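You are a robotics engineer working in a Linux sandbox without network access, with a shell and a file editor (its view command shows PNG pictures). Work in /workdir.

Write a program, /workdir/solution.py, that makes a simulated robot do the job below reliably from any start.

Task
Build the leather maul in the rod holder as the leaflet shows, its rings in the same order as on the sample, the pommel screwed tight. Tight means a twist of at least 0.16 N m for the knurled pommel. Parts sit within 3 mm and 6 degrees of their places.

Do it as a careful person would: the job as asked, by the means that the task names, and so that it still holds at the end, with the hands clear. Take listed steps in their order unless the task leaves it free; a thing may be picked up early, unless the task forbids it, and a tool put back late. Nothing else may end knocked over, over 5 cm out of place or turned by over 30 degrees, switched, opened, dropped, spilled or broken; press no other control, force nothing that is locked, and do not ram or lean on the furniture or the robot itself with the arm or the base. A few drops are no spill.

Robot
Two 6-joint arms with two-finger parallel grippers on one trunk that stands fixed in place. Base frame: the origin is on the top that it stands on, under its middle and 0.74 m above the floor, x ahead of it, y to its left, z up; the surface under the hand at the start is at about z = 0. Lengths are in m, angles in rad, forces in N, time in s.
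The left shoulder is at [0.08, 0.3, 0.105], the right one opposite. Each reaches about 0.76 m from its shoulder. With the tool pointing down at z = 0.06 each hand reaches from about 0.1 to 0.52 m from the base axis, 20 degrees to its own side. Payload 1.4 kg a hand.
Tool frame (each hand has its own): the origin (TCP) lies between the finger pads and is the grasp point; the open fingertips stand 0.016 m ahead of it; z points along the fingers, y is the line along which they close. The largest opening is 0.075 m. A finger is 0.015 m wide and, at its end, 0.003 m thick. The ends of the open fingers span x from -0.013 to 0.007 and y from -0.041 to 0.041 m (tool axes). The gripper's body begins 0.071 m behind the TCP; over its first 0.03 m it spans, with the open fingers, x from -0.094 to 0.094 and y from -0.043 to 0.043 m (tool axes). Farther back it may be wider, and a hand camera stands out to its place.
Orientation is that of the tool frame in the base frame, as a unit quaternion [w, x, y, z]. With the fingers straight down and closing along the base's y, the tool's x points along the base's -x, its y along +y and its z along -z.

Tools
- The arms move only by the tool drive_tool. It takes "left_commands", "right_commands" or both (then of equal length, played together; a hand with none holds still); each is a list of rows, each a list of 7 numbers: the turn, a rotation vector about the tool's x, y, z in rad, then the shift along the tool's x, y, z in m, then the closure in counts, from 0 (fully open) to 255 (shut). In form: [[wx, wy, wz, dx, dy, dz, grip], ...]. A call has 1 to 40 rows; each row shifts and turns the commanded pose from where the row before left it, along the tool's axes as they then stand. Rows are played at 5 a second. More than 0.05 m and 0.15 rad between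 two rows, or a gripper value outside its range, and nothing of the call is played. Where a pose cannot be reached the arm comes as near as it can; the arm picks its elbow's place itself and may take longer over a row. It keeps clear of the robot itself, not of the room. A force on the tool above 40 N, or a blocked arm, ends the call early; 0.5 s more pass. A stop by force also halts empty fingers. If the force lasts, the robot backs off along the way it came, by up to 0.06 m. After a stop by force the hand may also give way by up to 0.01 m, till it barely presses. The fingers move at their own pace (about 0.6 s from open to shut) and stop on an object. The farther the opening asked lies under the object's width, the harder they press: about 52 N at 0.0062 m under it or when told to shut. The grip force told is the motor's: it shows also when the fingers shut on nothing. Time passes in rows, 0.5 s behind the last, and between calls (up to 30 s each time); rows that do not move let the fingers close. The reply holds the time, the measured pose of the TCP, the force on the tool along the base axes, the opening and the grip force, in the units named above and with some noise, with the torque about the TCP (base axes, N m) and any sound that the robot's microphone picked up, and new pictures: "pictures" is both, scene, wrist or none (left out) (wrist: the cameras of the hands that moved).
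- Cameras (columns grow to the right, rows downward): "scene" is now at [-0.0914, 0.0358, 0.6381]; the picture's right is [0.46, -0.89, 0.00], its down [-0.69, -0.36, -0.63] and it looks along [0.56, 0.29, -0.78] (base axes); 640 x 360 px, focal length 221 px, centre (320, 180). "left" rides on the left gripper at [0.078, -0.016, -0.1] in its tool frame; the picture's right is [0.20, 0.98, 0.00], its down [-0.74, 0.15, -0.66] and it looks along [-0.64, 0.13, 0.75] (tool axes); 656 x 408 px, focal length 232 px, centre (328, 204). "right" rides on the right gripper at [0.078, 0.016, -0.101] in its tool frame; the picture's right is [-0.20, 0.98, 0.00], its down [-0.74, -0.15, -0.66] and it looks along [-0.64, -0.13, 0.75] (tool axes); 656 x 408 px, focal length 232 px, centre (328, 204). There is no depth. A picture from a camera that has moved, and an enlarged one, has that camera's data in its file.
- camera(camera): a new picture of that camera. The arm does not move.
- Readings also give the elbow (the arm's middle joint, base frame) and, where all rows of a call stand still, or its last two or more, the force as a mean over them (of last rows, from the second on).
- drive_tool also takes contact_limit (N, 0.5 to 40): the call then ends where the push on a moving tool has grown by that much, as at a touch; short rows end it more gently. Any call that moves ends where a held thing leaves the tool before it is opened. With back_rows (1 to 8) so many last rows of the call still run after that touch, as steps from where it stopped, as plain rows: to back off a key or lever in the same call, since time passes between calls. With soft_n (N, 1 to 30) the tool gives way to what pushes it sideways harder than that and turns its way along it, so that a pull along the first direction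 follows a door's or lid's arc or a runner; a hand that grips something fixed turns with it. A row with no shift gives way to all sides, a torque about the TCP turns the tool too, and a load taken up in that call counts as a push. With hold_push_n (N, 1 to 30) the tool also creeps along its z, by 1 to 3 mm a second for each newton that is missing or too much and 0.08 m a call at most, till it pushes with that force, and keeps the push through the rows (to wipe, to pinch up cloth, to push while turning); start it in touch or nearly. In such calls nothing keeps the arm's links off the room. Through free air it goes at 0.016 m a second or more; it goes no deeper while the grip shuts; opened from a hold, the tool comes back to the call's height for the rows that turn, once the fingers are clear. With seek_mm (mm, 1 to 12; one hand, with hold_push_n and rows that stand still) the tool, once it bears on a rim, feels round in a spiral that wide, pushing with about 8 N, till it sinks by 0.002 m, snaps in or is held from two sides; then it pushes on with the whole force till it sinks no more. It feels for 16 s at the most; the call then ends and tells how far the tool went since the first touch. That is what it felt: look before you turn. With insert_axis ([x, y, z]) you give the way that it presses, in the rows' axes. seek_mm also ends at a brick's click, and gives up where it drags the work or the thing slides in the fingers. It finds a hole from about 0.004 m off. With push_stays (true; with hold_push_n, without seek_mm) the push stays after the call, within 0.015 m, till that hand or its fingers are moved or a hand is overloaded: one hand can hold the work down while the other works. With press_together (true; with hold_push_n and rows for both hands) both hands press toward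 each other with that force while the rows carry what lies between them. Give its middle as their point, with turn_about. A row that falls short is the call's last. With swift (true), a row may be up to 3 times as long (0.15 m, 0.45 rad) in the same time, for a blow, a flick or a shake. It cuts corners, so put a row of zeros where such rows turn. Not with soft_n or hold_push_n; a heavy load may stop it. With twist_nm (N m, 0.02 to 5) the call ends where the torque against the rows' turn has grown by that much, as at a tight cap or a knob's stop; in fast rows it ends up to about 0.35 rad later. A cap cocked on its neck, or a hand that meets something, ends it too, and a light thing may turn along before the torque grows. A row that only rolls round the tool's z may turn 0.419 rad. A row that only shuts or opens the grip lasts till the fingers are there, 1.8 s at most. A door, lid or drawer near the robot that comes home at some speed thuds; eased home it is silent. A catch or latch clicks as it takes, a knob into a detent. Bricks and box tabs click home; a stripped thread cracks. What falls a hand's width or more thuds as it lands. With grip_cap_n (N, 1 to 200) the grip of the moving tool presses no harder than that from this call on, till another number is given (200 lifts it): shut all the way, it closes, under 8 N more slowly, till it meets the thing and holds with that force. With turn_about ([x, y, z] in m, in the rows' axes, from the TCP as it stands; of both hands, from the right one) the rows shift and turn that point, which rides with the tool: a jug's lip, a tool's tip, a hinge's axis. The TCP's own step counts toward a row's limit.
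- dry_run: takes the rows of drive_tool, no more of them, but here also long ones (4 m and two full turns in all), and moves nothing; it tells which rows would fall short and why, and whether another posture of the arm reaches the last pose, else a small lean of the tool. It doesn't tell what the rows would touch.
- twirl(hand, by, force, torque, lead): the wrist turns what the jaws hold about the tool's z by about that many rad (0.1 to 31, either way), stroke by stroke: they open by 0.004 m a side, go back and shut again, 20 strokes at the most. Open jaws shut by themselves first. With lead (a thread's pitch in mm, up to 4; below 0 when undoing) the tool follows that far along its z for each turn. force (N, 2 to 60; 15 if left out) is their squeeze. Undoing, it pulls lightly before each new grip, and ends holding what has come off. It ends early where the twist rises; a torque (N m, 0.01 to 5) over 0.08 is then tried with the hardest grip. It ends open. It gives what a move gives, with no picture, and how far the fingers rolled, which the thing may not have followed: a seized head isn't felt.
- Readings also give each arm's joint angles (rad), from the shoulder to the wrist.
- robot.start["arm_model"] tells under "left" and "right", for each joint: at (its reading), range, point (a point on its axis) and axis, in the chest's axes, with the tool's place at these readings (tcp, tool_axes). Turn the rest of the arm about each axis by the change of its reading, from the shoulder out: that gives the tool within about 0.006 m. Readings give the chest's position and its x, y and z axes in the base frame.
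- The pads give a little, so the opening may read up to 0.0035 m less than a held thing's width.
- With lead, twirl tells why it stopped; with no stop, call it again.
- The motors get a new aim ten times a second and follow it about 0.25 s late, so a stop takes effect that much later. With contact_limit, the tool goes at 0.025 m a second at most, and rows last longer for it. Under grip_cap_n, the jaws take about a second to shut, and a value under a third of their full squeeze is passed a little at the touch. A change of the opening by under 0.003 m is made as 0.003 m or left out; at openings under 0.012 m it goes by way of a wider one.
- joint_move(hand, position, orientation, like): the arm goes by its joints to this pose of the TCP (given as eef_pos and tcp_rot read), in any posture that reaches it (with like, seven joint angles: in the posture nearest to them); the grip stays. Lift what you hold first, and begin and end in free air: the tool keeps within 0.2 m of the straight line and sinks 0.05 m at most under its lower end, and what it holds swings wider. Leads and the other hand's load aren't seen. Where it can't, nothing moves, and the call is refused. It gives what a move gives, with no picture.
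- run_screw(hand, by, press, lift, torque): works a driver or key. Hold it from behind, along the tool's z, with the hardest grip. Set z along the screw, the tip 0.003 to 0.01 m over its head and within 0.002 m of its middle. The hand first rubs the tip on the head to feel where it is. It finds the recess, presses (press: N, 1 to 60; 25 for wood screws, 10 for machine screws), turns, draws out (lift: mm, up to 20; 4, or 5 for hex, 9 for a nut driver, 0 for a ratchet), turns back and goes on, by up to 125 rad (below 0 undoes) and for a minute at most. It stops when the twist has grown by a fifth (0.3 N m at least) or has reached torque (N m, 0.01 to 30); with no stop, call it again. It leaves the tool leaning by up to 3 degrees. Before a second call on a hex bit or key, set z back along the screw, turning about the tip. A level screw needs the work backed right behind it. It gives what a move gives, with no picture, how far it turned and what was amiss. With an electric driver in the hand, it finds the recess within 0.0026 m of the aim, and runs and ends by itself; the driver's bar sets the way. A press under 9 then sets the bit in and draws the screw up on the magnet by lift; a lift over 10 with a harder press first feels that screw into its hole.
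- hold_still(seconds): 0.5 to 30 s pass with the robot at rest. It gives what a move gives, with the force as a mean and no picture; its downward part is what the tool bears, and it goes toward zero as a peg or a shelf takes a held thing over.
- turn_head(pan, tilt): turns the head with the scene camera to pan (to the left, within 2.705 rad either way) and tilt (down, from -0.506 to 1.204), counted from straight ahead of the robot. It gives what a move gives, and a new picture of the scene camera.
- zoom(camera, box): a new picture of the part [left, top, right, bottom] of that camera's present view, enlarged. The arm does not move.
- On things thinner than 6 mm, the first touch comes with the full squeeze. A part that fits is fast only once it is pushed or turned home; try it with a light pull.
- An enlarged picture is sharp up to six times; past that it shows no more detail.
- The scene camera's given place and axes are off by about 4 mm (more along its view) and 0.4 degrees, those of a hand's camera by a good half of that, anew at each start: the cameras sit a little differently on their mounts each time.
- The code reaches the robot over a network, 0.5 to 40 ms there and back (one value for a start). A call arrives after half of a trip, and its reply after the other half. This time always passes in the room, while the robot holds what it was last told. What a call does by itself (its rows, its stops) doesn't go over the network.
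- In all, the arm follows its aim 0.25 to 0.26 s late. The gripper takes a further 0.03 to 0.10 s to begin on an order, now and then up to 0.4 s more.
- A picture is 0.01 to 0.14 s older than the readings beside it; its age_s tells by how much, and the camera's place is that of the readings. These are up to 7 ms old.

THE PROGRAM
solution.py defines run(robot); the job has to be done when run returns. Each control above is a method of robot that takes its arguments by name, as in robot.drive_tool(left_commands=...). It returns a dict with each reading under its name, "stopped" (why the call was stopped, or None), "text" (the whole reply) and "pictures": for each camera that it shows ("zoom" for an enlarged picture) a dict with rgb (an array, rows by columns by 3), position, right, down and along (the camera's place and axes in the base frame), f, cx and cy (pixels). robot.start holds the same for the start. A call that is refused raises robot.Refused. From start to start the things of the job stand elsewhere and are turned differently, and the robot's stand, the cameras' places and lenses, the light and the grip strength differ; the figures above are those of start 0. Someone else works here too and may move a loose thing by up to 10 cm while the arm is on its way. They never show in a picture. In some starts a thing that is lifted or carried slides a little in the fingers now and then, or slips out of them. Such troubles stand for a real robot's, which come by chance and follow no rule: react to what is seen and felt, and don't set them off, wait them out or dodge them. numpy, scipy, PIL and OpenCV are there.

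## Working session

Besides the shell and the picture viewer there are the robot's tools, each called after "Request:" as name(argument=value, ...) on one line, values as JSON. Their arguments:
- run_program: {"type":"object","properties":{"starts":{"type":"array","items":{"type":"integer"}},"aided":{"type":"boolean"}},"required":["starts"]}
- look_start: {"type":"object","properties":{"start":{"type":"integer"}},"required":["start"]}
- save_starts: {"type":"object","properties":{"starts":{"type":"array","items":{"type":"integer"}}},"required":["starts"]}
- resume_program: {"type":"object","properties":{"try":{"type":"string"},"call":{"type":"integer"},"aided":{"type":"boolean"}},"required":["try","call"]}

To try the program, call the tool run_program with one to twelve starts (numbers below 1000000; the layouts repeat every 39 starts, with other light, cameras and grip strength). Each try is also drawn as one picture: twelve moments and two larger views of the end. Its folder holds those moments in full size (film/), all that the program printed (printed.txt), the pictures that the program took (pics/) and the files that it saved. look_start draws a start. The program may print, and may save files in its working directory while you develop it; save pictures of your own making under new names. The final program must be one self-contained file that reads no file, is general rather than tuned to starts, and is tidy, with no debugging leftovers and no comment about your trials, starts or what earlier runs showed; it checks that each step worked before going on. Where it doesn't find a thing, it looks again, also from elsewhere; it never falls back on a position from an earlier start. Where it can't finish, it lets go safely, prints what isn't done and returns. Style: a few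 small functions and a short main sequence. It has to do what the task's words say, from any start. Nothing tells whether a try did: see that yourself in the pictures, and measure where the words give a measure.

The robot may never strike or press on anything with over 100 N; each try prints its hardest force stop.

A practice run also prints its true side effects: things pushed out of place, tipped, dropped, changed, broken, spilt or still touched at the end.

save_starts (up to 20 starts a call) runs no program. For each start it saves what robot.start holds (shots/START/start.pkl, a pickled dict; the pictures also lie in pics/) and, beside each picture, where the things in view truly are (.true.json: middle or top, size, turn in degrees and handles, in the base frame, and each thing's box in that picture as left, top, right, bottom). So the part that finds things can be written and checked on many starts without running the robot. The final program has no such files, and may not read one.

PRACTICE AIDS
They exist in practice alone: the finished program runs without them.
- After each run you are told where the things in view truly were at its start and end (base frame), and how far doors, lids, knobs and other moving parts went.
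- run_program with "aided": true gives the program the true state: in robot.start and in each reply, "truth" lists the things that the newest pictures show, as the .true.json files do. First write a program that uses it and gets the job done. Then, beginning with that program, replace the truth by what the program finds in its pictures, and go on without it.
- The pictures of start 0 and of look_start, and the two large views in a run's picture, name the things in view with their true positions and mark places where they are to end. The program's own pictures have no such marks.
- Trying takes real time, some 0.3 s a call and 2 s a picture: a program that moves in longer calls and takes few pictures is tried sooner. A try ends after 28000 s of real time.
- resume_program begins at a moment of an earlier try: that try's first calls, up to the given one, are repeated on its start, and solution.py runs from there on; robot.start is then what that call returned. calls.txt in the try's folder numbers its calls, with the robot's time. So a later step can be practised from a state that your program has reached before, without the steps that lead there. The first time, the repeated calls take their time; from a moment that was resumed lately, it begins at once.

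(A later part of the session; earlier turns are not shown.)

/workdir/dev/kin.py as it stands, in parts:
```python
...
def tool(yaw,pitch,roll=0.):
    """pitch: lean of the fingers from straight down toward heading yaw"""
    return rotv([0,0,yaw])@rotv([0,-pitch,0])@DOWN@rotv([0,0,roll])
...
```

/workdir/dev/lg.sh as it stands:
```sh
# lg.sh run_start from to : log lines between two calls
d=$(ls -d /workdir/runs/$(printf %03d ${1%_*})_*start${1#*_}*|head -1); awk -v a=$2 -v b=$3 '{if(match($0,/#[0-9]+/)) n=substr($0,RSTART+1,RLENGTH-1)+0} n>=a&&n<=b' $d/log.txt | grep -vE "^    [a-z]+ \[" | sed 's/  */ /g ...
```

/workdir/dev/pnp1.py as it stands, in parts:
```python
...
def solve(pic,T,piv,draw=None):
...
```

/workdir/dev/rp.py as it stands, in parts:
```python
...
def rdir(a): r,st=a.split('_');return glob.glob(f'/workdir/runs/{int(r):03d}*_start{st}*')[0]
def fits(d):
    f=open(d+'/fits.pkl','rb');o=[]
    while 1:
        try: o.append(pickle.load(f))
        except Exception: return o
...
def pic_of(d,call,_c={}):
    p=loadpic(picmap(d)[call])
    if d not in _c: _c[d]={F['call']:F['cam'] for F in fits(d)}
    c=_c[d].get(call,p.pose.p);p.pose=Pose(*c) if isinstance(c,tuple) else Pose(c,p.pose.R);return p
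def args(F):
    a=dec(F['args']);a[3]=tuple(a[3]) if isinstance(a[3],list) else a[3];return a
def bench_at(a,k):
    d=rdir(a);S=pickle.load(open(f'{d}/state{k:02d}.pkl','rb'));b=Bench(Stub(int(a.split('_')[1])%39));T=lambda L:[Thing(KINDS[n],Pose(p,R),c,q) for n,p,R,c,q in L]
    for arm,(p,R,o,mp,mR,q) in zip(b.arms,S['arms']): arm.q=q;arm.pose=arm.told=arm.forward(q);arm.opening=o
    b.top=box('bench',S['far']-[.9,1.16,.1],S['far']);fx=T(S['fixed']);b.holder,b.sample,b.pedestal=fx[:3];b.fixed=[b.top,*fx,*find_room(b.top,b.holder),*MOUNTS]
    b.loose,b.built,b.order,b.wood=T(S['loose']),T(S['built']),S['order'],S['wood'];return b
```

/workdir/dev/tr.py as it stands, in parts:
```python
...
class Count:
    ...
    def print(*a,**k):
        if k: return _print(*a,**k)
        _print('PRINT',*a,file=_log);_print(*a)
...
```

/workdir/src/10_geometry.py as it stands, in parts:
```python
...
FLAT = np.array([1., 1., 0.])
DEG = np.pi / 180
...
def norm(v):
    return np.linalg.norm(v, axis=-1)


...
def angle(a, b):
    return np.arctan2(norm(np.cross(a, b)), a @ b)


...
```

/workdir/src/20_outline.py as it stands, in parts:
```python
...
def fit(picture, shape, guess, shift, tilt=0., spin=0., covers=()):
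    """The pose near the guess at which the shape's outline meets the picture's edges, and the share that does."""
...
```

View /workdir/runs/045_start220/film.png

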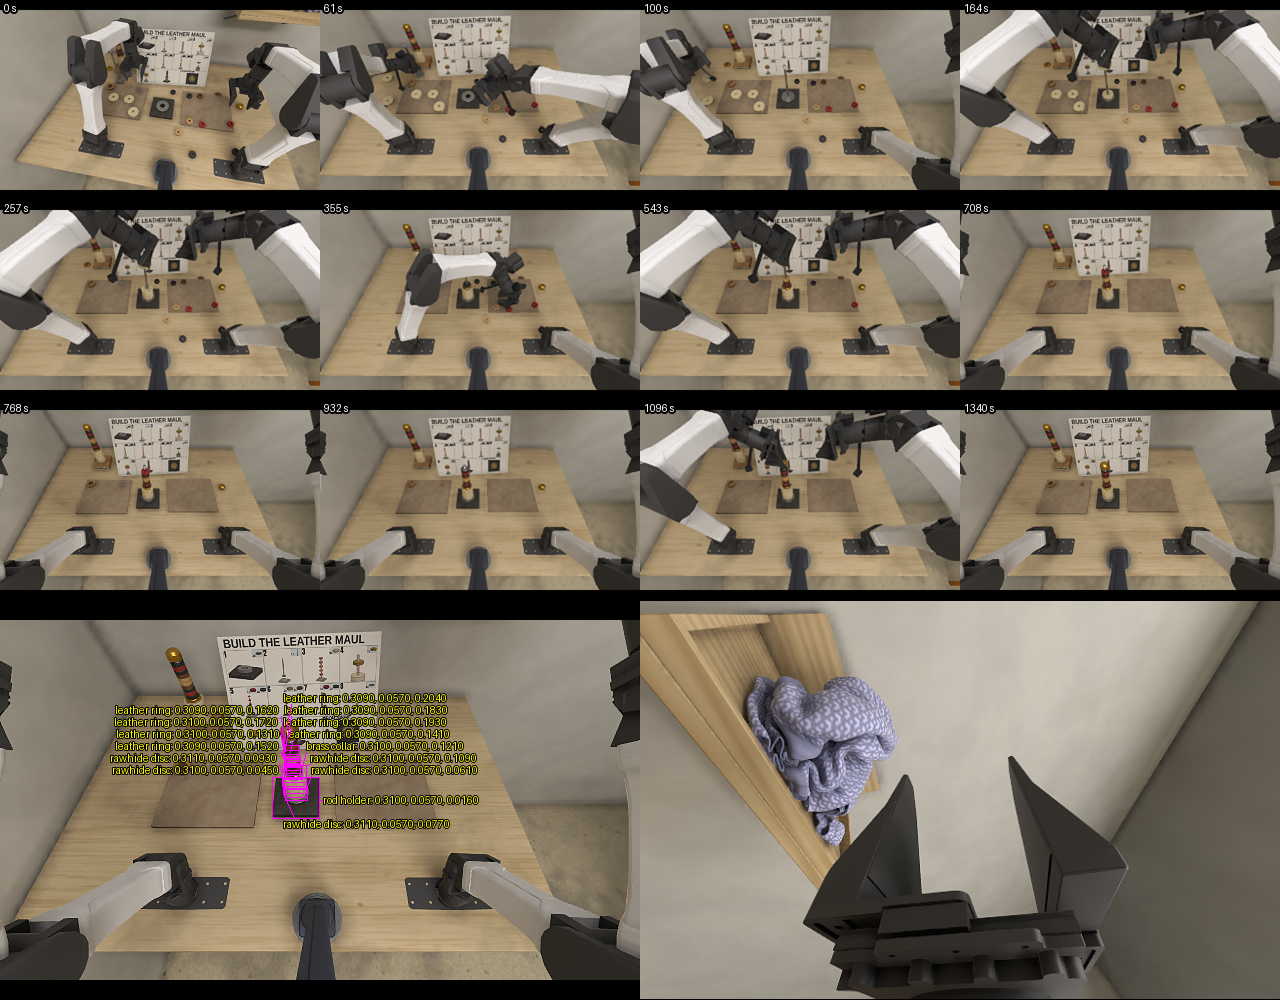

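```bash
cd /workdir && sh dev/lg.sh 45_214 728 750 150; echo ------; sh dev/lg.sh 45_222 705 720 150; echo -----; sh dev/lg.sh 45_220 594 660 150
```

```text
 fit #728 r from_side washer q0.66 d [1.21 -0.26 -0.33] tilt 0.8
 fit #728 r from_side tip q0.63 d [-1.15 0.78 0.3] tilt 0.4
 look #728 miss [-0.15 -0.38 3.46] held [-0.71 -0.22 13.93]
 nudge #729 [0.65 0.73 -0.75]
 glide #730 [-0.28 0.19 -1.28] [2.0 -0.7 2.2] [-0.01 0.05 -0.03]
 fit #731 l see_held washer q0.70 d [-0.41 0.04 -0.03] tilt 0.1
 push #731 0.007760257146174437
 glide #732 [0.73 0.48 -0.84] [1.2 -1.5 0.0] [0.08 0.0 0.05]
 jaws #733 0.0561
 glide #734 [1.02 -0.02 -0.12] [0.0 -0.1 -1.1] [0.0 -0.01 -0.01]
 fit #735 s landed washer q0.66 d [0.18 -0.69 -1.01] tilt 0.0
 landed #735 True
STEP 18 pommel None #735 sim 942 real 1520
 PICK left [176.21 -27.18 7.] lean 49 heading -56 [6.04 0. 20.35]
 travel #736 left [162.88 -15.95 76.09] [4.46 -3.05 3.37]
 fit #737 l locate pommel q0.77 d [-2.67 -7.89 -6.97] tilt 21.0
 fit #737 l locate pommel q0.77 d [-2.76 -7.87 0.03] tilt 0.8
 learn #737 left miss [2.76 7.87 6.97] 21.3 -> [2.76 7.87 6.97] [0.3 0.4 0.3 0.6 0.3 -1.1] [5. -1.]
TROUBLE #737 the pommel lies otherwise than it seemed
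 PICK left [173.45 -35.05 0.03] lean 39 heading -61 [6.04 0. 20.35]
 travel #738 left [169.56 -24.42 73.42] [-0.06 -3.36 1.16]
 fit #739 l locate pommel q0.68 d [-0.95 0.12 -0.94] tilt 0.2
 learn #739 left miss [0.95 -0.12 0.94] 0.2 -> [0.88 -0.1 0.9] [0.3 0.4 0.3 0.6 0.3 -1.1] [5. -1.]
 glide #740 [0.36 -2.24 -0.92] [-0.3 0.5 -0.8] [0.04 -0.05 0.01]
 fit #741 l locate pommel q0.69 d [-0.04 0.76 0.75] tilt 0.3
 glide #742 [1.76 -0.94 -0.27] [-0.3 1.1 -1.3] [-0.05 0.0 0.0]
 nudge #743 [0.93 -0.2 -1.32]
 glide #744 [1.18 -0.84 -1.4] [0.3 -0.8 1.8] [-0.05 0.13 0.0]
 jaws #745 0.0338
 glide #746 [-0.17 -2.37 1.76] [1.7 0.1 -2.6] [-0.01 -0.02 -0.06]
 travel #747 left [307.28 111.35 307.62] [1.33 -2.18 0.82]
 fit #748 l see_held pommel q0.69 d [2.68 -2.24 0.43] tilt 1.9
 fit #748 l look tip q0.63 d [0.8 -1.94 -0.97] tilt 0.9
 fit #749 r from_side pommel q0.55 d [-0.05 -1.2 -0.13] tilt 0.8
 fit #749 r from_side pommel q0.68 d [1.99 20.67 2.54] tilt 3.5
 fit #749 r from_side tip q0.55 d [1.85 -2.39 -7.54] tilt 3.1
 look #749 miss [-0.15 1.94 48.18] held [3.04 0.28 22.16]
 glide #750 [1.67 -2.49 0.74] [0.5 -1.0 0.7] [0.06 0.0 0.08]
------
 jaws #705 0.0562
 glide #706 [0.62 0.12 1.61] [-1.2 1.3 -5.8] [-0.01 -0.05 -0.03]
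 fit #707 s landed washer q0.72 d [-0.44 1.17 -1.89] tilt 0.0
 landed #707 True
STEP 18 pommel None #707 sim 824 real 1419
 travel #708 left [318.68 249.77 585.25] [1.52 4.38 -0.29]
 travel #709 right [304.51 -263.7 595.77] [4.26 4.67 -0.13]
 PICK right [489.62 -191.92 7.] lean 22 heading 18 [5.66 0. 20.42]
 travel #710 right [489.39 -196.88 82.53] [-1.88 3.96 0.54]
 fit #711 r locate pommel q0.74 d [11.69 1.72 -11.45] tilt 11.7
 fit #711 r locate pommel q0.74 d [11.82 1.74 -4.47] tilt 1.2
 learn #711 right miss [-11.82 -1.74 11.47] 12.1 -> [-11.82 -1.74 11.47] [1.2 -0.2 -0.6 -1.2 2. 0.1] [-2. -2.]
TROUBLE #711 the pommel lies otherwise than it seemed
 travel #712 right [306.04 -258.56 594.41] [2.73 -0.47 1.23]
 PICK right [501.44 -190.18 -4.47] lean 34 heading 15 [5.66 0. 20.42]
 travel #713 right [488.72 -189.49 68.31] [6.28 -2.37 2.35]
 fit #714 r locate pommel q0.70 d [4.28 -2.66 -1.62] tilt 1.4
 learn #714 right miss [-4.28 2.66 1.62] 1.4 -> [-2.72 1.9 1.04] [1.2 -0.6 -0. -1.6 2. 0.1] [-3. -1.]
 glide #715 [1.39 -1.3 -1.56] [-2.2 -0.4 -0.9] [0.04 -0.02 0.01]
 fit #716 r locate pommel q0.60 d [-1.43 1.12 2.55] tilt 0.7
 glide #717 [-0.88 -0.78 -2.88] [1.3 0.6 0.9] [0.07 0.05 -0.01]
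 nudge #720 [-0.24 -0.15 -0.81]
-----
 jaws #594 0.0592
 glide #595 [-0.56 -0.42 -4.6] [-2.3 -1.8 -2.0] [0.04 0.01 0.02]
 fit #596 s landed ring q0.70 d [0.29 -1.84 -0.17] tilt 0.0
 landed #596 True
STEP 16 leather ring black #596 sim 684 real 1161
 travel #597 left [331.76 268.99 577.82] [-1.67 -2.63 5.55]
 travel #598 right [335.31 -256.14 573.05] [2.45 2.6 -0.63]
 NOTE #599 dry_run ['every row is in reach']
 PICK right [141.71 -295.71 -0.] lean 38 heading 135 [-3.77 0. 19.6]
 NOTE #600 drive_tool ["right hand out of reach approached as far as the arm can: row 23 (row 23: the arm would meet the robot's body; short by 0.004 
TROUBLE #601 a pose is out of reach
PRINT Setback: a pose is out of reach.
 travel #602 right [336.84 -256.12 575.17] [0.92 2.58 -2.75]
 fit #603 s landed ring q0.69 d [0.29 -1.85 -10.67] tilt 0.0
 landed #603 False
 survey #612 ['black' 'red' 'black' 'brown' 'tan' 'tan' 'brown' 'black' 'red' 'black'] 
STEP 16 leather ring black #612 sim 709 real 1196
 NOTE #613 dry_run ['every row is in reach']
 PICK right [141.72 -295.63 0.] lean 38 heading 135 [-3.77 0. 19.6]
 NOTE #614 drive_tool ["right hand out of reach approached as far as the arm can: row 24 (row 24: the arm would meet the robot's body; short by 0.004 
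TROUBLE #615 a pose is out of reach
PRINT Setback: a pose is out of reach.
 travel #616 right [335.71 -254.61 573.14] [2.05 1.07 -0.72]
 fit #617 s landed ring q0.69 d [0.29 -1.84 -10.67] tilt 0.0
 landed #617 False
 survey #626 ['black' 'red' 'black' 'brown' 'tan' 'tan' 'brown' 'black' 'red' 'black'] 
STEP 16 leather ring black #626 sim 729 real 1223
 NOTE #627 dry_run ['every row is in reach']
 PICK right [141.71 -295.7 -0.] lean 38 heading 135 [-3.77 0. 19.6]
 NOTE #628 drive_tool ["right hand out of reach approached as far as the arm can: row 24 (row 24: the arm would meet the robot's body; short by 0.004 
TROUBLE #629 a pose is out of reach
PRINT Setback: a pose is out of reach.
 travel #630 right [335.16 -255.31 576.38] [2.6 1.77 -3.96]
 fit #631 s landed ring q0.70 d [0.29 -1.84 -10.67] tilt 0.0
 landed #631 False
 survey #640 ['black' 'red' 'black' 'brown' 'tan' 'tan' 'brown' 'black' 'red' 'black'] 
STEP 16 leather ring black #640 sim 748 real 1253
 NOTE #641 dry_run ['every row is in reach']
 PICK right [141.72 -295.65 -0.] lean 38 heading 135 [-3.77 0. 19.6]
 NOTE #642 drive_tool ["right hand out of reach approached as far as the arm can: row 26 (row 26: the arm would meet the robot's body; short by 0.003 
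TROUBLE #643 a pose is out of reach
PRINT Setback: a pose is out of reach.
 travel #644 right [333.68 -251.8 575.19] [4.09 -1.73 -2.78]
 fit #645 s landed ring q0.69 d [0.29 -1.84 -10.66] tilt 0.0
 landed #645 False
 survey #654 ['black' 'red' 'black' 'brown' 'tan' 'tan' 'brown' 'black' 'red' 'black'] 
STEP 16 leather ring black #654 sim 768 real 1284
 NOTE #655 dry_run ['every row is in reach']
 PICK right [141.71 -295.69 -0.] lean 38 heading 135 [-3.77 0. 19.6]
 travel #656 right [149.43 -301.54 71.78] [-1.29 -0.58 0.98]
 fit #657 r locate ring q0.80 d [-10.36 -3.06 1.8] tilt 3.8
 learn #657 right miss [10.36 3.06 -1.8] 3.8 -> [7.05 1.91 -0.23] [-1.3 1. -0.1 2.1 -2.3 -1.4] [10. 3.]
 glide #658 [-2.62 -0.95 -0.55] [0.3 0.2 -0.4] [0.08 -0.05 0.01]
 fit #659 r locate ring q0.82 d [-0.88 -0.38 -0.09] tilt 0.7
 glide #660 [-1.23 -0.44 0.3] [-2.8 2.0 -0.5] [0.02 -0.08 0.04]
```

```bash
cd /workdir && sh dev/lg.sh 45_220 705 740 170; echo ------; sh dev/lg.sh 45_218 50 80 150; echo; cat dev/w.py
```

```text
 fit #705 r from_side ring q0.69 d [1.12 -1.07 -0.65] tilt 1.4
 fit #705 r from_side tip q0.63 d [-1.32 0.58 0.71] tilt 0.0
 look #705 miss [-0.11 0.11 2.94] held [2.4 0.14 19.91]
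 nudge #706 [-0.21 0.24 2.4]
 glide #707 [0.66 0.86 1.19] [0.5 -0.6 0.3] [-0.03 0.03 0.0]
 fit #708 l see_held ring q0.79 d [0.17 -0.22 -0.03] tilt 0.0
 push #708 0.010286396017714888
 glide #709 [-1.15 0.14 -1.29] [0.9 -1.3 3.0] [0.07 0.04 -0.01]
 jaws #710 0.0595
 glide #711 [0.05 -1.26 -0.52] [-1.7 3.2 -5.5] [-0.11 -0.02 0.01]
 fit #712 s landed ring q0.59 d [0.16 -1.02 0.1] tilt 0.0
 landed #712 True
STEP 17 steel washer None #712 sim 854 real 1436
 PICK left [413.87 220.05 19.5] lean 40 heading -15 [1.54 0. 14.99]
 travel #713 left [404.27 227.87 82.6] [1.45 -5.6 4.37]
 fit #714 l locate washer q0.68 d [-0.81 -0.37 -2.58] tilt 0.2
 learn #714 left miss [0.81 0.37 2.58] 0.2 -> [0.7 0.34 2.43] [-0.2 0.8 -0.3 0.2 -0.8 0.9] [7. 11.]
 glide #715 [0.95 -4.8 2.08] [-0.4 -0.1 -0.2] [-0.01 0.01 -0.04]
 fit #716 l locate washer q0.64 d [-0.39 -0.21 -0.2] tilt 0.2
 glide #717 [-1.48 -2.67 0.97] [1.0 1.4 -0.4] [0.01 0.02 -0.02]
 nudge #719 [-1.18 -0.46 -0.45]
 glide #720 [-0.81 -1.69 0.39] [0.8 -0.4 0.7] [0.0 0.05 -0.03]
 jaws #721 0.0272
 glide #722 [-0.13 -0.68 2.67] [0.7 -0.7 -0.7] [0.01 0.0 0.03]
 NOTE #723 drive_tool ['heard: thud' 'stopped in row 5 (left hand): the held thing left the tool; the commanded pose is now the measured one']
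TROUBLE #724 stopped in row 5 (left hand): the held thing left the tool; the commanded pose is now the measured one
 jaws #725 0.0496
PRINT Setback: stopped in row 5 (left hand): the held thing left the tool; the commanded pose is now the measured one.
 travel #726 left [326.77 269.73 585.62] [2.85 -3.32 -2.08]
 travel #727 right [340.17 -251.93 565.65] [-1.85 -1.3 6.15]
 fit #728 s landed washer q0.26 d [0.17 -1.11 -1.07] tilt 0.0
 landed #728 False
 survey #737 ['black' 'red' 'black' 'brown' 'tan' 'tan' 'brown' 'black' 'red' 'black'] 
STEP 17 steel washer None #737 sim 883 real 1482
 PICK left [425.12 118.12 10.5] lean 40 heading -30 [1.54 0. 14.99]
 travel #738 left [413.26 123.37 75.39] [4.56 -0.98 2.58]
 fit #739 l locate washer q0.64 d [8.75 2.62 -12.59] tilt 0.1
 learn #739 left miss [-8.75 -2.62 12.59] 0.1 -> [-8.34 -2.42 11.95] [-0.1 0.7 -0.3 0.3 -0.7 0.9] [7. 11.]
 glide #740 [1.75 -2.89 0.92] [-1.8 1.3 0.5] [-0.02 0.0 0.0]
------
 nudge #52 [-0.08 0.24 -0.03]
 fit #53 l see_held rod q0.67 d [-0.29 0.2 -0.44] tilt 0.1
 fit #53 l look holder q0.63 d [0.28 0.27 -0.07] tilt 0.1
 look #53 miss [-0.43 -0.35 2.66] held [61.11 0. 35.36]
 nudge #54 [0.93 -0.28 3.44]
 glide #55 [0.31 -0.38 1.95] [1.4 1.1 -2.8] [0.06 0.06 0.02]
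 fit #56 l see_held rod q0.54 d [0.55 -1.11 -0.44] tilt 0.6
 look #56 miss [-0.41 -0.49 -9.4] held [60.95 0.35 36.62]
 push #56 0.009404223229472146
 glide #57 [-0.21 1.2 -1.21] [3.2 4.7 -0.6] [0.08 0.05 0.0]
 jaws #58 0.0363
TROUBLE #58 a pose is out of reach
PRINT Setback: a pose is out of reach.
 travel #59 left [352.64 256.7 554.06] [0.18 -2.45 -0.15]
 travel #60 right [319.25 -259.14 581.37] [0.49 0.39 0.36]
 fit #61 s landed rod q0.34 d [2.73 -5.25 -13.86] tilt 0.0
 landed #61 False
 survey #70 ['black' 'red' 'black' 'brown' 'tan' 'tan' 'brown' 'black' 'red' 'black'] 
STEP 0 rod None #70 sim 98 real 168
 PICK left [337.09 211.52 31.72] lean 8 heading -132 [53.18 0. -5.38]
 travel #71 left [389.7 237.63 88.9] [2.16 -0.25 0.58]
 fit #72 l locate rod q0.70 d [-31.51 -8.9 15.63] tilt 2.9
 learn #72 left miss [31.51 8.9 -15.63] 2.9 -> [31.51 8.9 -15.63] [1.5 2. 0.9 4. 2.1 -1.1] [9. -1.]
TROUBLE #72 the rod lies otherwise than it seemed
 travel #73 left [347.94 257.22 557.14] [4.88 -2.96 -3.23]
 PICK left [305.58 202.62 47.35] lean 19 heading -82 [53.18 0. -5.38]
 travel #74 left [348.4 244.41 101.12] [2.99 -0.5 2.82]
 fit #75 l locate rod q0.64 d [1.22 0.96 4.12] tilt 0.1
 learn #75 left miss [-1.22 -0.96 -4.12] 0.1 -> [-1.22 -0.96 -4.12] [1.5 2. 0.9 4. 2.1 -1.1] [9. -1.]
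 glide #76 [-0.78 0.25 -0.71] [1.1 0.6 0.0] [-0.03 0.02 -0.01]
 fit #77 l locate rod q0.55 d [-2.03 -0.77 0.91] tilt 0.1
 glide #78 [-1.4 0.63 0.07] [-0.5 1.2 0.8] [0.01 -0.03 -0.02]
 nudge #80 [0.08 0.3 -0.16]

from rp import *
cols,scale=int(sys.argv[1]),float(sys.argv[2]);ims=[]
for a in sys.argv[3:]:
    r,ns=a.split(':');d=rdir(r);FF=fits(d)
    for n in ns.split(','):
        raw=n[0]=='r';n=int(n.strip('r'));p=pic_of(d,n);im=canvas(p);L=[F for F in FF if F['call']==n]
        L=[max((F for F in L if F['name']==k),key=lambda F:F['q']) for k in dict.fromkeys(F['name'] for F in L)]
        for F in L*(not raw): A=args(F);draw(im,p,A[0],dec(F['pose']),A[5])
        cv2.putText(im,f'{r}:{n} '+' '.join('%.2f'%F['q'] for F in L),(4,20),0,.7,(255,255,0),2);ims.append(im)
os.system('rm -f /tmp/m.png');grid(ims,cols,scale)
```

```bash
cd /workdir && grep -h "out of reach approached" runs/04[015]*/log.txt | cut -c1-420; echo; sed -n '58,60p;600,602p' runs/045_start220/calls.txt | cut -c1-300; cat dev/rp.py; sh dev/lg.sh 45_216 1 175 130 | grep -vE "glide|nudge" | head -120
```

```text
58 91.6 s zoom
59 100.1 s drive_tool
60 100.2 s zoom
600 701.0 s drive_tool
601 701.8 s joint_move
602 707.6 s drive_tool
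from u2 import *
def dec(o):
    if isinstance(o,list): return [dec(x) for x in o]
    if isinstance(o,dict):
        c=globals()[o['@']];return c(**{k:(v if k=='profile' else dec(v)) for k,v in o.items() if k!='@'})
    return o
def rdir(a): r,st=a.split('_');return glob.glob(f'/workdir/runs/{int(r):03d}*_start{st}*')[0]
def fits(d):
    f=open(d+'/fits.pkl','rb');o=[]
    while 1:
        try: o.append(pickle.load(f))
        except Exception: return o
def picmap(d,_c={}):
    if d not in _c:
        zs=[int(l.split()[0]) for l in open(d+'/calls.txt') if l.split()[-1]=='zoom'];fs=sorted(glob.glob(d+'/pics/*zoom.png'),key=lambda f:int(os.path.basename(f).split('_')[0]))
        _c[d]=dict(zip(zs[::-1],fs[::-1]))
    return _c[d]
def pic_of(d,call,_c={}):
    p=loadpic(picmap(d)[call])
    if d not in _c: _c[d]={F['call']:F['cam'] for F in fits(d)}
    c=_c[d].get(call,p.pose.p);p.pose=Pose(*c) if isinstance(c,tuple) else Pose(c,p.pose.R);return p
def args(F):
    a=dec(F['args']);a[3]=tuple(a[3]) if isinstance(a[3],list) else a[3];return a
def bench_at(a,k):
    d=rdir(a);S=pickle.load(open(f'{d}/state{k:02d}.pkl','rb'));b=Bench(Stub(int(a.split('_')[1])%39));T=lambda L:[Thing(KINDS[n],Pose(p,R),c,q) for n,p,R,c,q in L]
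    for arm,(p,R,o,mp,mR,q) in zip(b.arms,S['arms']): arm.q=q;arm.pose=arm.told=arm.forward(q);arm.opening=o
    b.top=box('bench',S['far']-[.9,1.16,.1],S['far']);fx=T(S['fixed']);b.holder,b.sample,b.pedestal=fx[:3];b.fixed=[b.top,*fx,*find_room(b.top,b.holder),*MOUNTS]
    b.loose,b.built,b.order,b.wood=T(S['loose']),T(S['built']),S['order'],S['wood'];return b
 fit #14 s ring_order sample q0.52 d [-0.26 0.26 0.] tilt 0.0
 survey #14 ['black' 'red' 'black' 'brown' 'tan' 'tan' 'brown' 'black' 'red' 'black'] 
 travel #15 left [258.8 209.4 144.1] [0.29 -0.34 1.81]
 fit #16 l calibrate holder q0.75 d [0.35 4.06 -6.46] tilt 2.7
 fit #16 l calibrate holder q0.75 d [12.59 -10.62 4.42] tilt 2.7
 fit #16 l calibrate holder q0.75 d [-16.61 -9.95 -6.26] tilt 2.7
 fit #16 l calibrate holder q0.75 d [-11.9 18.73 -17.33] tilt 2.7
 fit #16 l calibrate holder q0.75 d [17.31 18.06 -6.67] tilt 2.7
 learn #16 left miss [-0.35 -4.06 6.46] 2.7 -> [-1.7 -1.81 0.34] [1.4 -0.7 -0.7 0.3 1.2 -1.1] [-2. -2.]
 travel #17 left [198.91 167.21 128.65] [1.08 1.05 0.19]
 fit #18 l calibrate holder q0.76 d [4.28 5.99 1.57] tilt 1.9
 fit #18 l calibrate holder q0.76 d [19.07 2.18 17.4] tilt 1.9
 fit #18 l calibrate holder q0.76 d [-1.01 -15.36 1.37] tilt 1.9
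 fit #18 l calibrate holder q0.76 d [-10.51 9.81 -14.25] tilt 1.9
 fit #18 l calibrate holder q0.76 d [9.56 27.35 1.78] tilt 1.9
 learn #18 left miss [-4.28 -5.99 -1.57] 1.9 -> [-2.54 -3.1 -1.28] [2.1 -0.6 -0.5 0. 1.3 -1.9] [-3. -2.]
 travel #19 left [308.23 250.45 591.11] [-1.29 -1.25 -0.88]
 travel #20 right [225.8 80.6 120.5] [0.59 -0.08 1.55]
 fit #21 r calibrate holder q0.66 d [13.08 17.77 7.68] tilt 2.7
 fit #21 r calibrate holder q0.66 d [24.9 28.1 23.07] tilt 2.7
 fit #21 r calibrate holder q0.66 d [27.69 1.32 7.54] tilt 2.7
 fit #21 r calibrate holder q0.66 d [1.34 7.46 -7.75] tilt 2.7
 fit #21 r calibrate holder q0.66 d [-1.47 34.25 7.78] tilt 2.7
 learn #21 right miss [-13.07 -17.74 -7.69] 2.7 -> [-1.61 -3.4 0.43] [-0.2 -1.1 1. 1.8 -1.3 1.2] [-2. -4.]
 travel #22 right [284.06 60.35 146.77] [-0.52 4.19 -0.56]
 fit #23 r calibrate holder q0.79 d [-8.89 4.93 4.32] tilt 0.5
 fit #23 r calibrate holder q0.79 d [-5.01 23.73 15.03] tilt 0.5
 fit #23 r calibrate holder q0.80 d [12.73 0.98 3.41] tilt 0.5
 fit #23 r calibrate holder q0.80 d [-12.78 -13.89 -6.37] tilt 0.5
 fit #23 r calibrate holder q0.79 d [-30.52 8.88 5.24] tilt 0.5
 learn #23 right miss [8.89 -4.94 -4.31] 0.5 -> [4.02 -2.91 -1.06] [-0.3 -0.6 0.9 1.5 -0.6 1.7] [-2. -5.]
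STEP 0 rod None #23 sim 47 real 73
 NOTE #24 dry_run ['every row is in reach']
 PICK right [252.47 376.28 9.] lean 69 heading 75 [57.49 0. 27.23]
 travel #25 right [227.19 310.2 100.66] [6.8 -0.88 -2.59]
 fit #26 r locate rod q0.72 d [6.29 6.53 7.65] tilt 0.3
 learn #26 right miss [-6.29 -6.53 -7.65] 0.3 -> [-2.94 -5.44 -3.45] [0. 0.2 0.2 1.7 -0.4 2.] [-2. -8.]
 fit #28 r locate rod q0.59 d [-3.27 -0.63 0.94] tilt 0.2
 jaws #34 0.0093
 fit #36 r see_held rod q0.63 d [0.79 1.27 3.91] tilt 0.3
 fit #36 r see_held rod q0.63 d [0.73 1.09 3.94] tilt 0.3
 fit #36 r see_held rod q0.56 d [0.92 1.65 3.87] tilt 0.3
 fit #36 r see_held rod q0.63 d [0.79 1.28 3.91] tilt 0.3
 travel #37 right [309.5 145.51 129.85] [-4.15 0.24 5.76]
 fit #38 r see_held rod q0.49 d [-4.57 2.09 -2.98] tilt 6.3
 fit #38 r see_held rod q0.43 d [-0.61 0.33 -1.2] tilt 2.6
 fit #38 r see_held rod q0.46 d [-0.66 -0.87 -0.6] tilt 1.7
 fit #38 r see_held rod q0.50 d [-1.91 4.02 -3.27] tilt 6.2
 fit #40 r see_held rod q0.53 d [0.86 2.23 -0.09] tilt 2.5
 fit #40 r look holder q0.59 d [0.25 -0.52 0.33] tilt 1.3
 look #40 miss [-0.64 -24.6 15.98] held [54.17 1.39 34.28]
 fit #42 r see_held rod q0.45 d [0.63 -1.08 0.] tilt 1.5
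 fit #42 r look holder q0.50 d [-0.56 -1.24 0.26] tilt 0.2
 look #42 miss [-5.03 -26.53 6.12] held [54.46 0.47 33.48]
 fit #44 r see_held rod q0.45 d [0.28 0.67 -0.08] tilt 0.6
 fit #44 r look holder q0.56 d [-0.9 0.66 -0.1] tilt 0.2
 look #44 miss [-0.61 -4.08 6.76] held [54.34 0.34 34.18]
 fit #50 r see_held rod q0.48 d [1.96 6.02 -0.05] tilt 0.1
 fit #50 r look holder q0.48 d [1.21 -0.38 0.52] tilt 0.2
 look #50 miss [0.85 6.14 1.77] held [52.61 -0.23 40.25]
 fit #56 r see_held rod q0.50 d [0.2 0.11 0.42] tilt 0.1
 fit #56 r look holder q0.50 d [0.7 0.51 0.39] tilt 0.1
 look #56 miss [-1.61 -0.59 3.51] held [52.17 -0.4 40.29]
 fit #61 r see_held rod q0.46 d [-1.06 -4.01 -0.42] tilt 0.2
 fit #61 r look holder q0.51 d [-0.53 0.17 -0.75] tilt 0.0
 look #61 miss [-0.38 -4.08 3.48] held [53.72 -0.55 36.43]
 fit #67 r see_held rod q0.46 d [0.56 2.65 0.36] tilt 1.0
 fit #67 r look holder q0.48 d [-1.26 -1.33 0.65] tilt 0.2
 look #67 miss [3.03 4.32 2.72] held [52.65 -0.68 38.94]
 fit #75 r see_held rod q0.48 d [0.36 2.4 -0.15] tilt 0.5
 look #75 miss [1.02 5.25 0.16] held [52.17 -0.59 41.32]
 push #75 -0.00015552902369967564
 fit #77 r see_held rod q0.48 d [-0.68 -1.49 0.28] tilt 0.4
 fit #77 r look holder q0.46 d [-1. 0.12 0.36] tilt 0.1
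 look #77 miss [-0.81 0.97 0.58] held [52.3 -0.2 39.71]
 fit #83 r see_held rod q0.45 d [0.36 -1.19 -0.15] tilt 0.4
 fit #83 r look holder q0.46 d [2.22 0.44 -0.5] tilt 0.3
 look #83 miss [-2.31 -2.09 1.98] held [52.77 -0.89 38.77]
 fit #89 r see_held rod q0.49 d [-0.04 -0.45 0.1] tilt 0.0
 fit #89 r look holder q0.44 d [-0.23 0.58 -0.02] tilt 0.1
 look #89 miss [-0.1 -1.07 0.13] held [52.8 -0.96 38.31]
 fit #93 r see_held rod q0.46 d [0.62 -1.18 0.04] tilt 0.3
 fit #93 r look holder q0.47 d [-0.12 -1.36 -0.] tilt 0.3
 look #93 miss [0.49 0.26 3.04] held [53.11 -1.77 37.3]
 fit #96 r see_held rod q0.47 d [-1.05 0.76 0.35] tilt 0.2
 look #96 miss [3.06 2.56 0.31] held [52.54 -0.67 37.83]
 push #96 -0.0003068846305403529
 fit #98 r see_held rod q0.47 d [-0. 0.14 -0.14] tilt 0.0
 fit #98 r look holder q0.46 d [-0.45 -4.97 0.79] tilt 0.4
 look #98 miss [4.62 6.7 -0.01] held [52.64 -0.65 38.]
 fit #104 r see_held rod q0.44 d [-0.39 -6.2 -0.14] tilt 0.4
 fit #104 r look holder q0.53 d [-0.24 0.78 -0.61] tilt 0.5
 look #104 miss [1.27 -7.75 7.77] held [54.45 -0.47 32.06]
 fit #110 r see_held rod q0.45 d [1.35 4.28 -0.] tilt 1.0
 fit #110 r look holder q0.43 d [-0.58 0.14 0.34] tilt 0.2
 look #110 miss [1.51 4.67 1.84] held [53.22 -1.42 36.27]
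 fit #116 r see_held rod q0.47 d [0.01 1.11 -0.21] tilt 1.3
 fit #116 r look holder q0.46 d [0.8 0.93 -0.2] tilt 0.1
 look #116 miss [-0.7 0.6 3.19] held [53.1 -1.32 37.38]
 fit #122 r see_held rod q0.44 d [-2.1 -4.08 0.24] tilt 0.4
 fit #122 r look holder q0.48 d [-0.35 1.07 -0.15] tilt 0.2
 look #122 miss [-1.23 -5.03 4.38] held [54.02 0.33 33.19]
 fit #128 r see_held rod q0.51 d [-0.51 -7.66 -0.07] tilt 0.9
 look #128 miss [0.26 -6.53 -1.21] held [56.19 0.26 25.83]
 push #128 0.0012083362536406995
 fit #130 r see_held rod q0.41 d [0.43 0.63 1.3] tilt 2.5
 fit #130 r look holder q0.40 d [-0.32 -1.12 0.74] tilt 0.3
TROUBLE #130 the rod holder cannot be made out
 fit #132 r see_held rod q0.52 d [-1.19 -0.39 1.35] tilt 3.0
 fit #132 r see_held rod q0.62 d [-0.5 0.09 1.34] tilt 3.0
 fit #132 r see_held rod q0.61 d [-0.53 0.13 1.33] tilt 3.0
 fit #132 r see_held rod q0.61 d [-0.54 0.15 1.33] tilt 3.0
 travel #133 right [306.95 144.16 136.98] [-0.81 2.2 -1.78]
 fit #134 r see_held rod q0.54 d [-0.01 0.13 0.32] tilt 0.1
 fit #134 r see_held rod q0.47 d [0.45 2.33 -2.31] tilt 5.4
 fit #134 r see_held rod q0.61 d [-0.01 -0.1 0.35] tilt 0.1
 fit #134 r see_held rod q0.61 d [-0.03 -0.16 0.36] tilt 0.1
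 fit #136 r see_held rod q0.54 d [-0.08 -1.61 -0.23] tilt 0.1
 fit #136 r look holder q0.67 d [-0.03 0.73 0.9] tilt 1.3
 look #136 miss [0.02 -27.52 17.47] held [54.01 0.3 24.13]
```

```bash
cd /workdir && grep -h "NOTE #600" runs/045_start220/log.txt; sh dev/lg.sh 45_216 136 200 130 | grep -vE "glide|nudge" | head -70; cd dev && python w.py 3 .65 45_216:36,38,r38,40,50,r50,130,151,r151
```

```text
  NOTE #600 drive_tool ["right hand out of reach, approached as far as the arm can: row 23 (row 23: the arm would meet the robot's body; short by 0.004 m and 0.017 rad)"]
 fit #136 r see_held rod q0.54 d [-0.08 -1.61 -0.23] tilt 0.1
 fit #136 r look holder q0.67 d [-0.03 0.73 0.9] tilt 1.3
 look #136 miss [0.02 -27.52 17.47] held [54.01 0.3 24.13]
 fit #138 r see_held rod q0.57 d [0.26 1.1 -0.3] tilt 0.0
 fit #138 r look holder q0.58 d [-0.09 -0.8 -0.67] tilt 0.2
 look #138 miss [1.68 -23.39 16.83] held [53.91 0.06 25.27]
 fit #140 r see_held rod q0.54 d [-0.06 -0.06 0.71] tilt 0.1
 fit #140 r look holder q0.53 d [0.07 0.15 0.67] tilt 0.1
 look #140 miss [-0.72 -3.49 9.58] held [53.27 0.12 24.96]
 fit #144 r see_held rod q0.54 d [-0.14 -0.15 -0.23] tilt 0.1
 fit #144 r look holder q0.48 d [0.41 -0.24 -0.07] tilt 0.4
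 look #144 miss [-0.22 -0.43 3.38] held [53.53 0.26 24.9]
 fit #147 r see_held rod q0.57 d [0.11 0.63 -0.11] tilt 0.1
 look #147 miss [-2.15 2.33 -1.88] held [53.41 0.15 25.54]
 fit #149 r see_held rod q0.57 d [0.23 -0.19 -0.12] tilt 0.1
 look #149 miss [-0.76 1.33 -2.02] held [53.6 -0.08 25.4]
 push #149 0.0020169091340633445
 fit #151 r see_held rod q0.62 d [0.14 0.32 -0.33] tilt 0.2
 fit #151 r look holder q0.35 d [-0.21 -1.36 0.45] tilt 0.4
TROUBLE #151 the rod holder cannot be made out
PRINT Setback: the rod holder cannot be made out.
 fit #153 r see_held rod q0.47 d [0.32 2.49 -2.13] tilt 5.2
 fit #153 r see_held rod q0.48 d [3.14 2.05 -2.06] tilt 5.2
 fit #153 r see_held rod q0.47 d [0.48 3.37 -2.23] tilt 5.2
 fit #153 r see_held rod q0.47 d [-0.27 -2. 0.83] tilt 0.3
 travel #154 right [410.56 -400.46 109.2] [-1.51 4.86 6.6]
 fit #155 r see_held rod q0.54 d [0.74 6.39 -0.68] tilt 3.3
 fit #155 r see_held rod q0.54 d [0.52 6.07 -0.67] tilt 3.2
 fit #155 r see_held rod q0.50 d [0.34 5.1 -0.66] tilt 2.8
 fit #155 r see_held rod q0.55 d [-3.72 1.05 2.11] tilt 5.1
 press #159 [425.79 -397.52 57.43]
 jaws #160 0.0354
 travel #162 right [318.68 -263.91 579.15] [0.88 0.46 -1.44]
 fit #163 s landed rod q0.25 d [-1.62 4.26 -13.43] tilt 0.0
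 landed #163 False
 survey #172 ['black' 'red' 'black' 'brown' 'tan' 'tan' 'brown' 'black' 'red' 'black'] 
STEP 0 rod None #172 sim 189 real 324
 PICK right [439.55 -393.79 0.] lean 62 heading -0 [54.74 0. 33.11]
 travel #173 right [373.22 -390.55 94.44] [0.61 -2.02 2.05]
 fit #174 r locate rod q0.82 d [-7.86 -3.52 -5.22] tilt 1.5
 learn #174 right miss [7.86 3.52 5.22] 1.5 -> [2.26 4.12 2.66] [0.2 0.7 -0.4 1.6 -0.9 1.8] [-0. -10.]
 fit #176 r locate rod q0.74 d [-0.39 -0.54 0.34] tilt 0.1
 jaws #182 0.0096
 fit #184 r see_held rod q0.67 d [1.39 -0.28 5.15] tilt 0.5
 fit #184 r see_held rod q0.58 d [2.05 -0.32 5.04] tilt 0.6
 fit #184 r see_held rod q0.66 d [1.35 -0.31 5.16] tilt 0.5
 fit #184 r see_held rod q0.66 d [1.36 -0.29 5.16] tilt 0.5
 travel #185 right [300.44 146.73 132.63] [6.29 -0.4 2.12]
 fit #186 r see_held rod q0.63 d [0.09 0.13 0.58] tilt 0.3
 fit #186 r see_held rod q0.69 d [0.13 -0.28 0.66] tilt 0.2
 fit #186 r see_held rod q0.69 d [0.12 -0.24 0.65] tilt 0.2
 fit #186 r see_held rod q0.69 d [0.09 -0.17 0.64] tilt 0.2
 fit #188 r see_held rod q0.67 d [-0.26 -0.18 0.01] tilt 0.1
 fit #188 r look holder q0.60 d [-1.88 3.6 2.54] tilt 1.8
 look #188 miss [9.66 -30.72 12.89] held [49.16 -0.08 31.2]
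 fit #190 r see_held rod q0.67 d [-0.04 0.12 -0.09] tilt 0.2
 fit #190 r look holder q0.53 d [0.88 2.09 0.53] tilt 1.1
 look #190 miss [5.73 -30.82 4.05] held [49.18 -0.07 31.35]
 fit #192 r see_held rod q0.63 d [0.44 0.03 -0.12] tilt 0.2
 fit #192 r look holder q0.60 d [1.14 -2.13 -1.5] tilt 1.1
 look #192 miss [-4.29 0.08 11.6] held [49.33 -0.49 31.33]
 fit #198 r see_held rod q0.68 d [-0.39 -0.53 0.06] tilt 0.3
 fit #198 r look holder q0.54 d [-2.01 0.51 0.37] tilt 0.3
 look #198 miss [1.55 -0.92 2.66] held [49.46 0.03 30.95]
```

View /tmp/m.png

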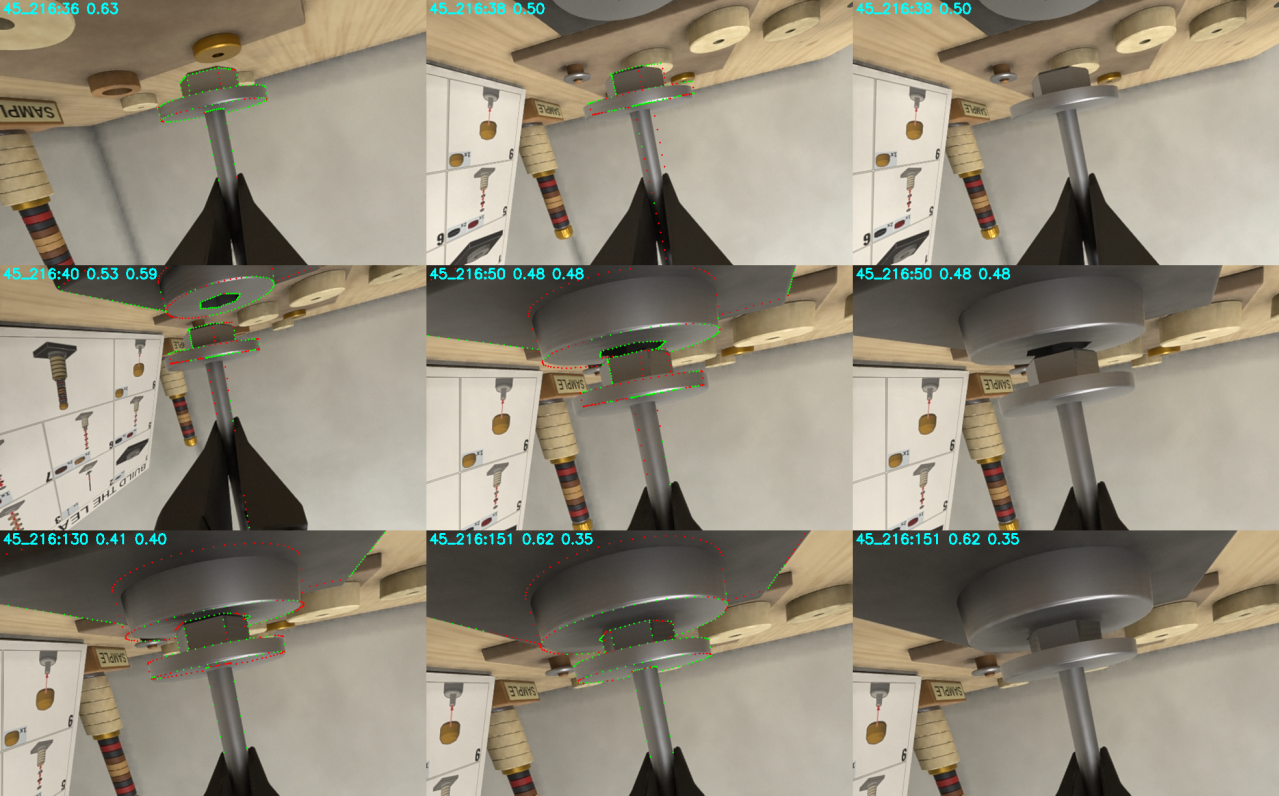

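```bash
cd /workdir/dev && cat > t9.py <<'E'
from rp import *
d=rdir('45_216');FF=fits(d)
for n in (36,38,132,134,153,155):
    L=[F for F in FF if F['call']==n];p=pic_of(d,n);A=args(L[2])
    print(n,[round(F['q'],2) for F in L],end=' ')
    pose,q=fit(p,A[0],A[1],.002,.02,.05,A[5]);print('small',round(q,2),((pose.p-A[1].p)*1e3).round(1),round(angle(pose.axis,A[1].axis)/DEG,1))
d=rdir('45_218');FF=fits(d);F=[F for F in FF if F['call']==56][0];A=args(F);tool=A[5][0][1]
b=bench_at('45_218',0);arm=b.arms[0];arm.offsets=np.array([1.5,2,.9,4,2.1,-1.1])*DEG;arm.shift=np.array([.009,-.001,0])
for s in (0,.02,.04,.05,.06,.07):
    pose=tool+-tool.axis*s;q=arm.solve(pose,-5*DEG)
    centre=np.r_[arm.pivots[5,:2],arm.pivots[4,2]];w=((pose+-arm.shift)@arm.tool.inverse)@centre-arm.pivots[0]
    print(s,None if q is None else (q/DEG).round(),round(norm(w*FLAT),3))
print((arm.range/DEG).round().T)
E
python t9.py; cd ..; grep -ho "pommel \[[^;]*" runs/04[15]*/log.txt | sort | uniq -c
```

```text
36 [0.63, 0.63, 0.56, 0.63] small 0.54 [0.8 1.4 3.9] 0.3
38 [0.49, 0.43, 0.46, 0.5] small 0.52 [-0.7 -1.2  0.2] 0.1
132 [0.52, 0.62, 0.61, 0.61] small 0.62 [-0.5  0.   1.3] 2.9
134 [0.54, 0.47, 0.61, 0.61] small 0.62 [-0.  -0.1  0.3] 0.1
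153 [0.47, 0.48, 0.47, 0.47] small 0.49 [-0.6 -2.   0.8] 0.2
155 [0.54, 0.54, 0.5, 0.55] small 0.5 [ 1.   1.  -0.8] 1.9
0 [-13. -14. 134.  54.  25. -90.] 0.203
0.02 [ -18.  -11.  130.   65.   26. -101.] 0.204
0.04 [ -22.   -9.  126.   75.   27. -111.] 0.207
0.05 [ -25.   -7.  124.   79.   28. -115.] 0.209
0.06 [ -27.   -6.  123.   83.   29. -119.] 0.211
0.07 None 0.213
[[-148.  -88.    2.  -88.    2. -118.]
 [ 173.  118.  175.   88.  178.  118.]]
      1 pommel [ 253 -156    6] 0.70 tilt30
      1 pommel [ 253 -156    6] 0.71 tilt30
      1 pommel [ 253 -156    6] 0.71 tilt31
      1 pommel [ 253 -156    6] 0.72 tilt30
      1 pommel [ 253 -156    6] 0.72 tilt31
      2 pommel [ 294 -234    7] 0.85 tilt34
      1 pommel [ 295 -230    7] 0.70 tilt33
      1 pommel [ 310 -421    7] 0.69 tilt14
      1 pommel [ 313 -420    9] 0.60
      1 pommel [ 327 -452    0] 0.52
      2 pommel [ 327 -452    0] 0.53
      1 pommel [ 328 -452    0] 0.53
      1 pommel [ 329 -453    7] 0.89 tilt41
      1 pommel [ 358 -272    7] 0.87 tilt38
      1 pommel [ 358 -272    7] 0.89 tilt38
      1 pommel [ 362 -245    0] 0.64
      1 pommel [ 362 -245    0] 0.66
      1 pommel [ 379 -307    9] 0.58
      1 pommel [ 398 -357    7] 0.87 tilt39
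      4 pommel [ 398 -357    7] 0.87 tilt40
      1 pommel [ 398 -357    7] 0.88 tilt40
      1 pommel [ 456 -186    5] 0.81 tilt22
      2 pommel [ 467 -257    0] 0.61
      1 pommel [ 467 -257    0] 0.62
      1 pommel [ 490 -192    7] 0.69 tilt13
      1 pommel [176 -27   7] 0.87 tilt20
      3 pommel [220 -65   9] 0.62
      2 pommel [278  84   7] 0.76 tilt19
      1 pommel [286 -73   7] 0.85 tilt27
      1 pommel [329 -36   7] 0.76 tilt17
```

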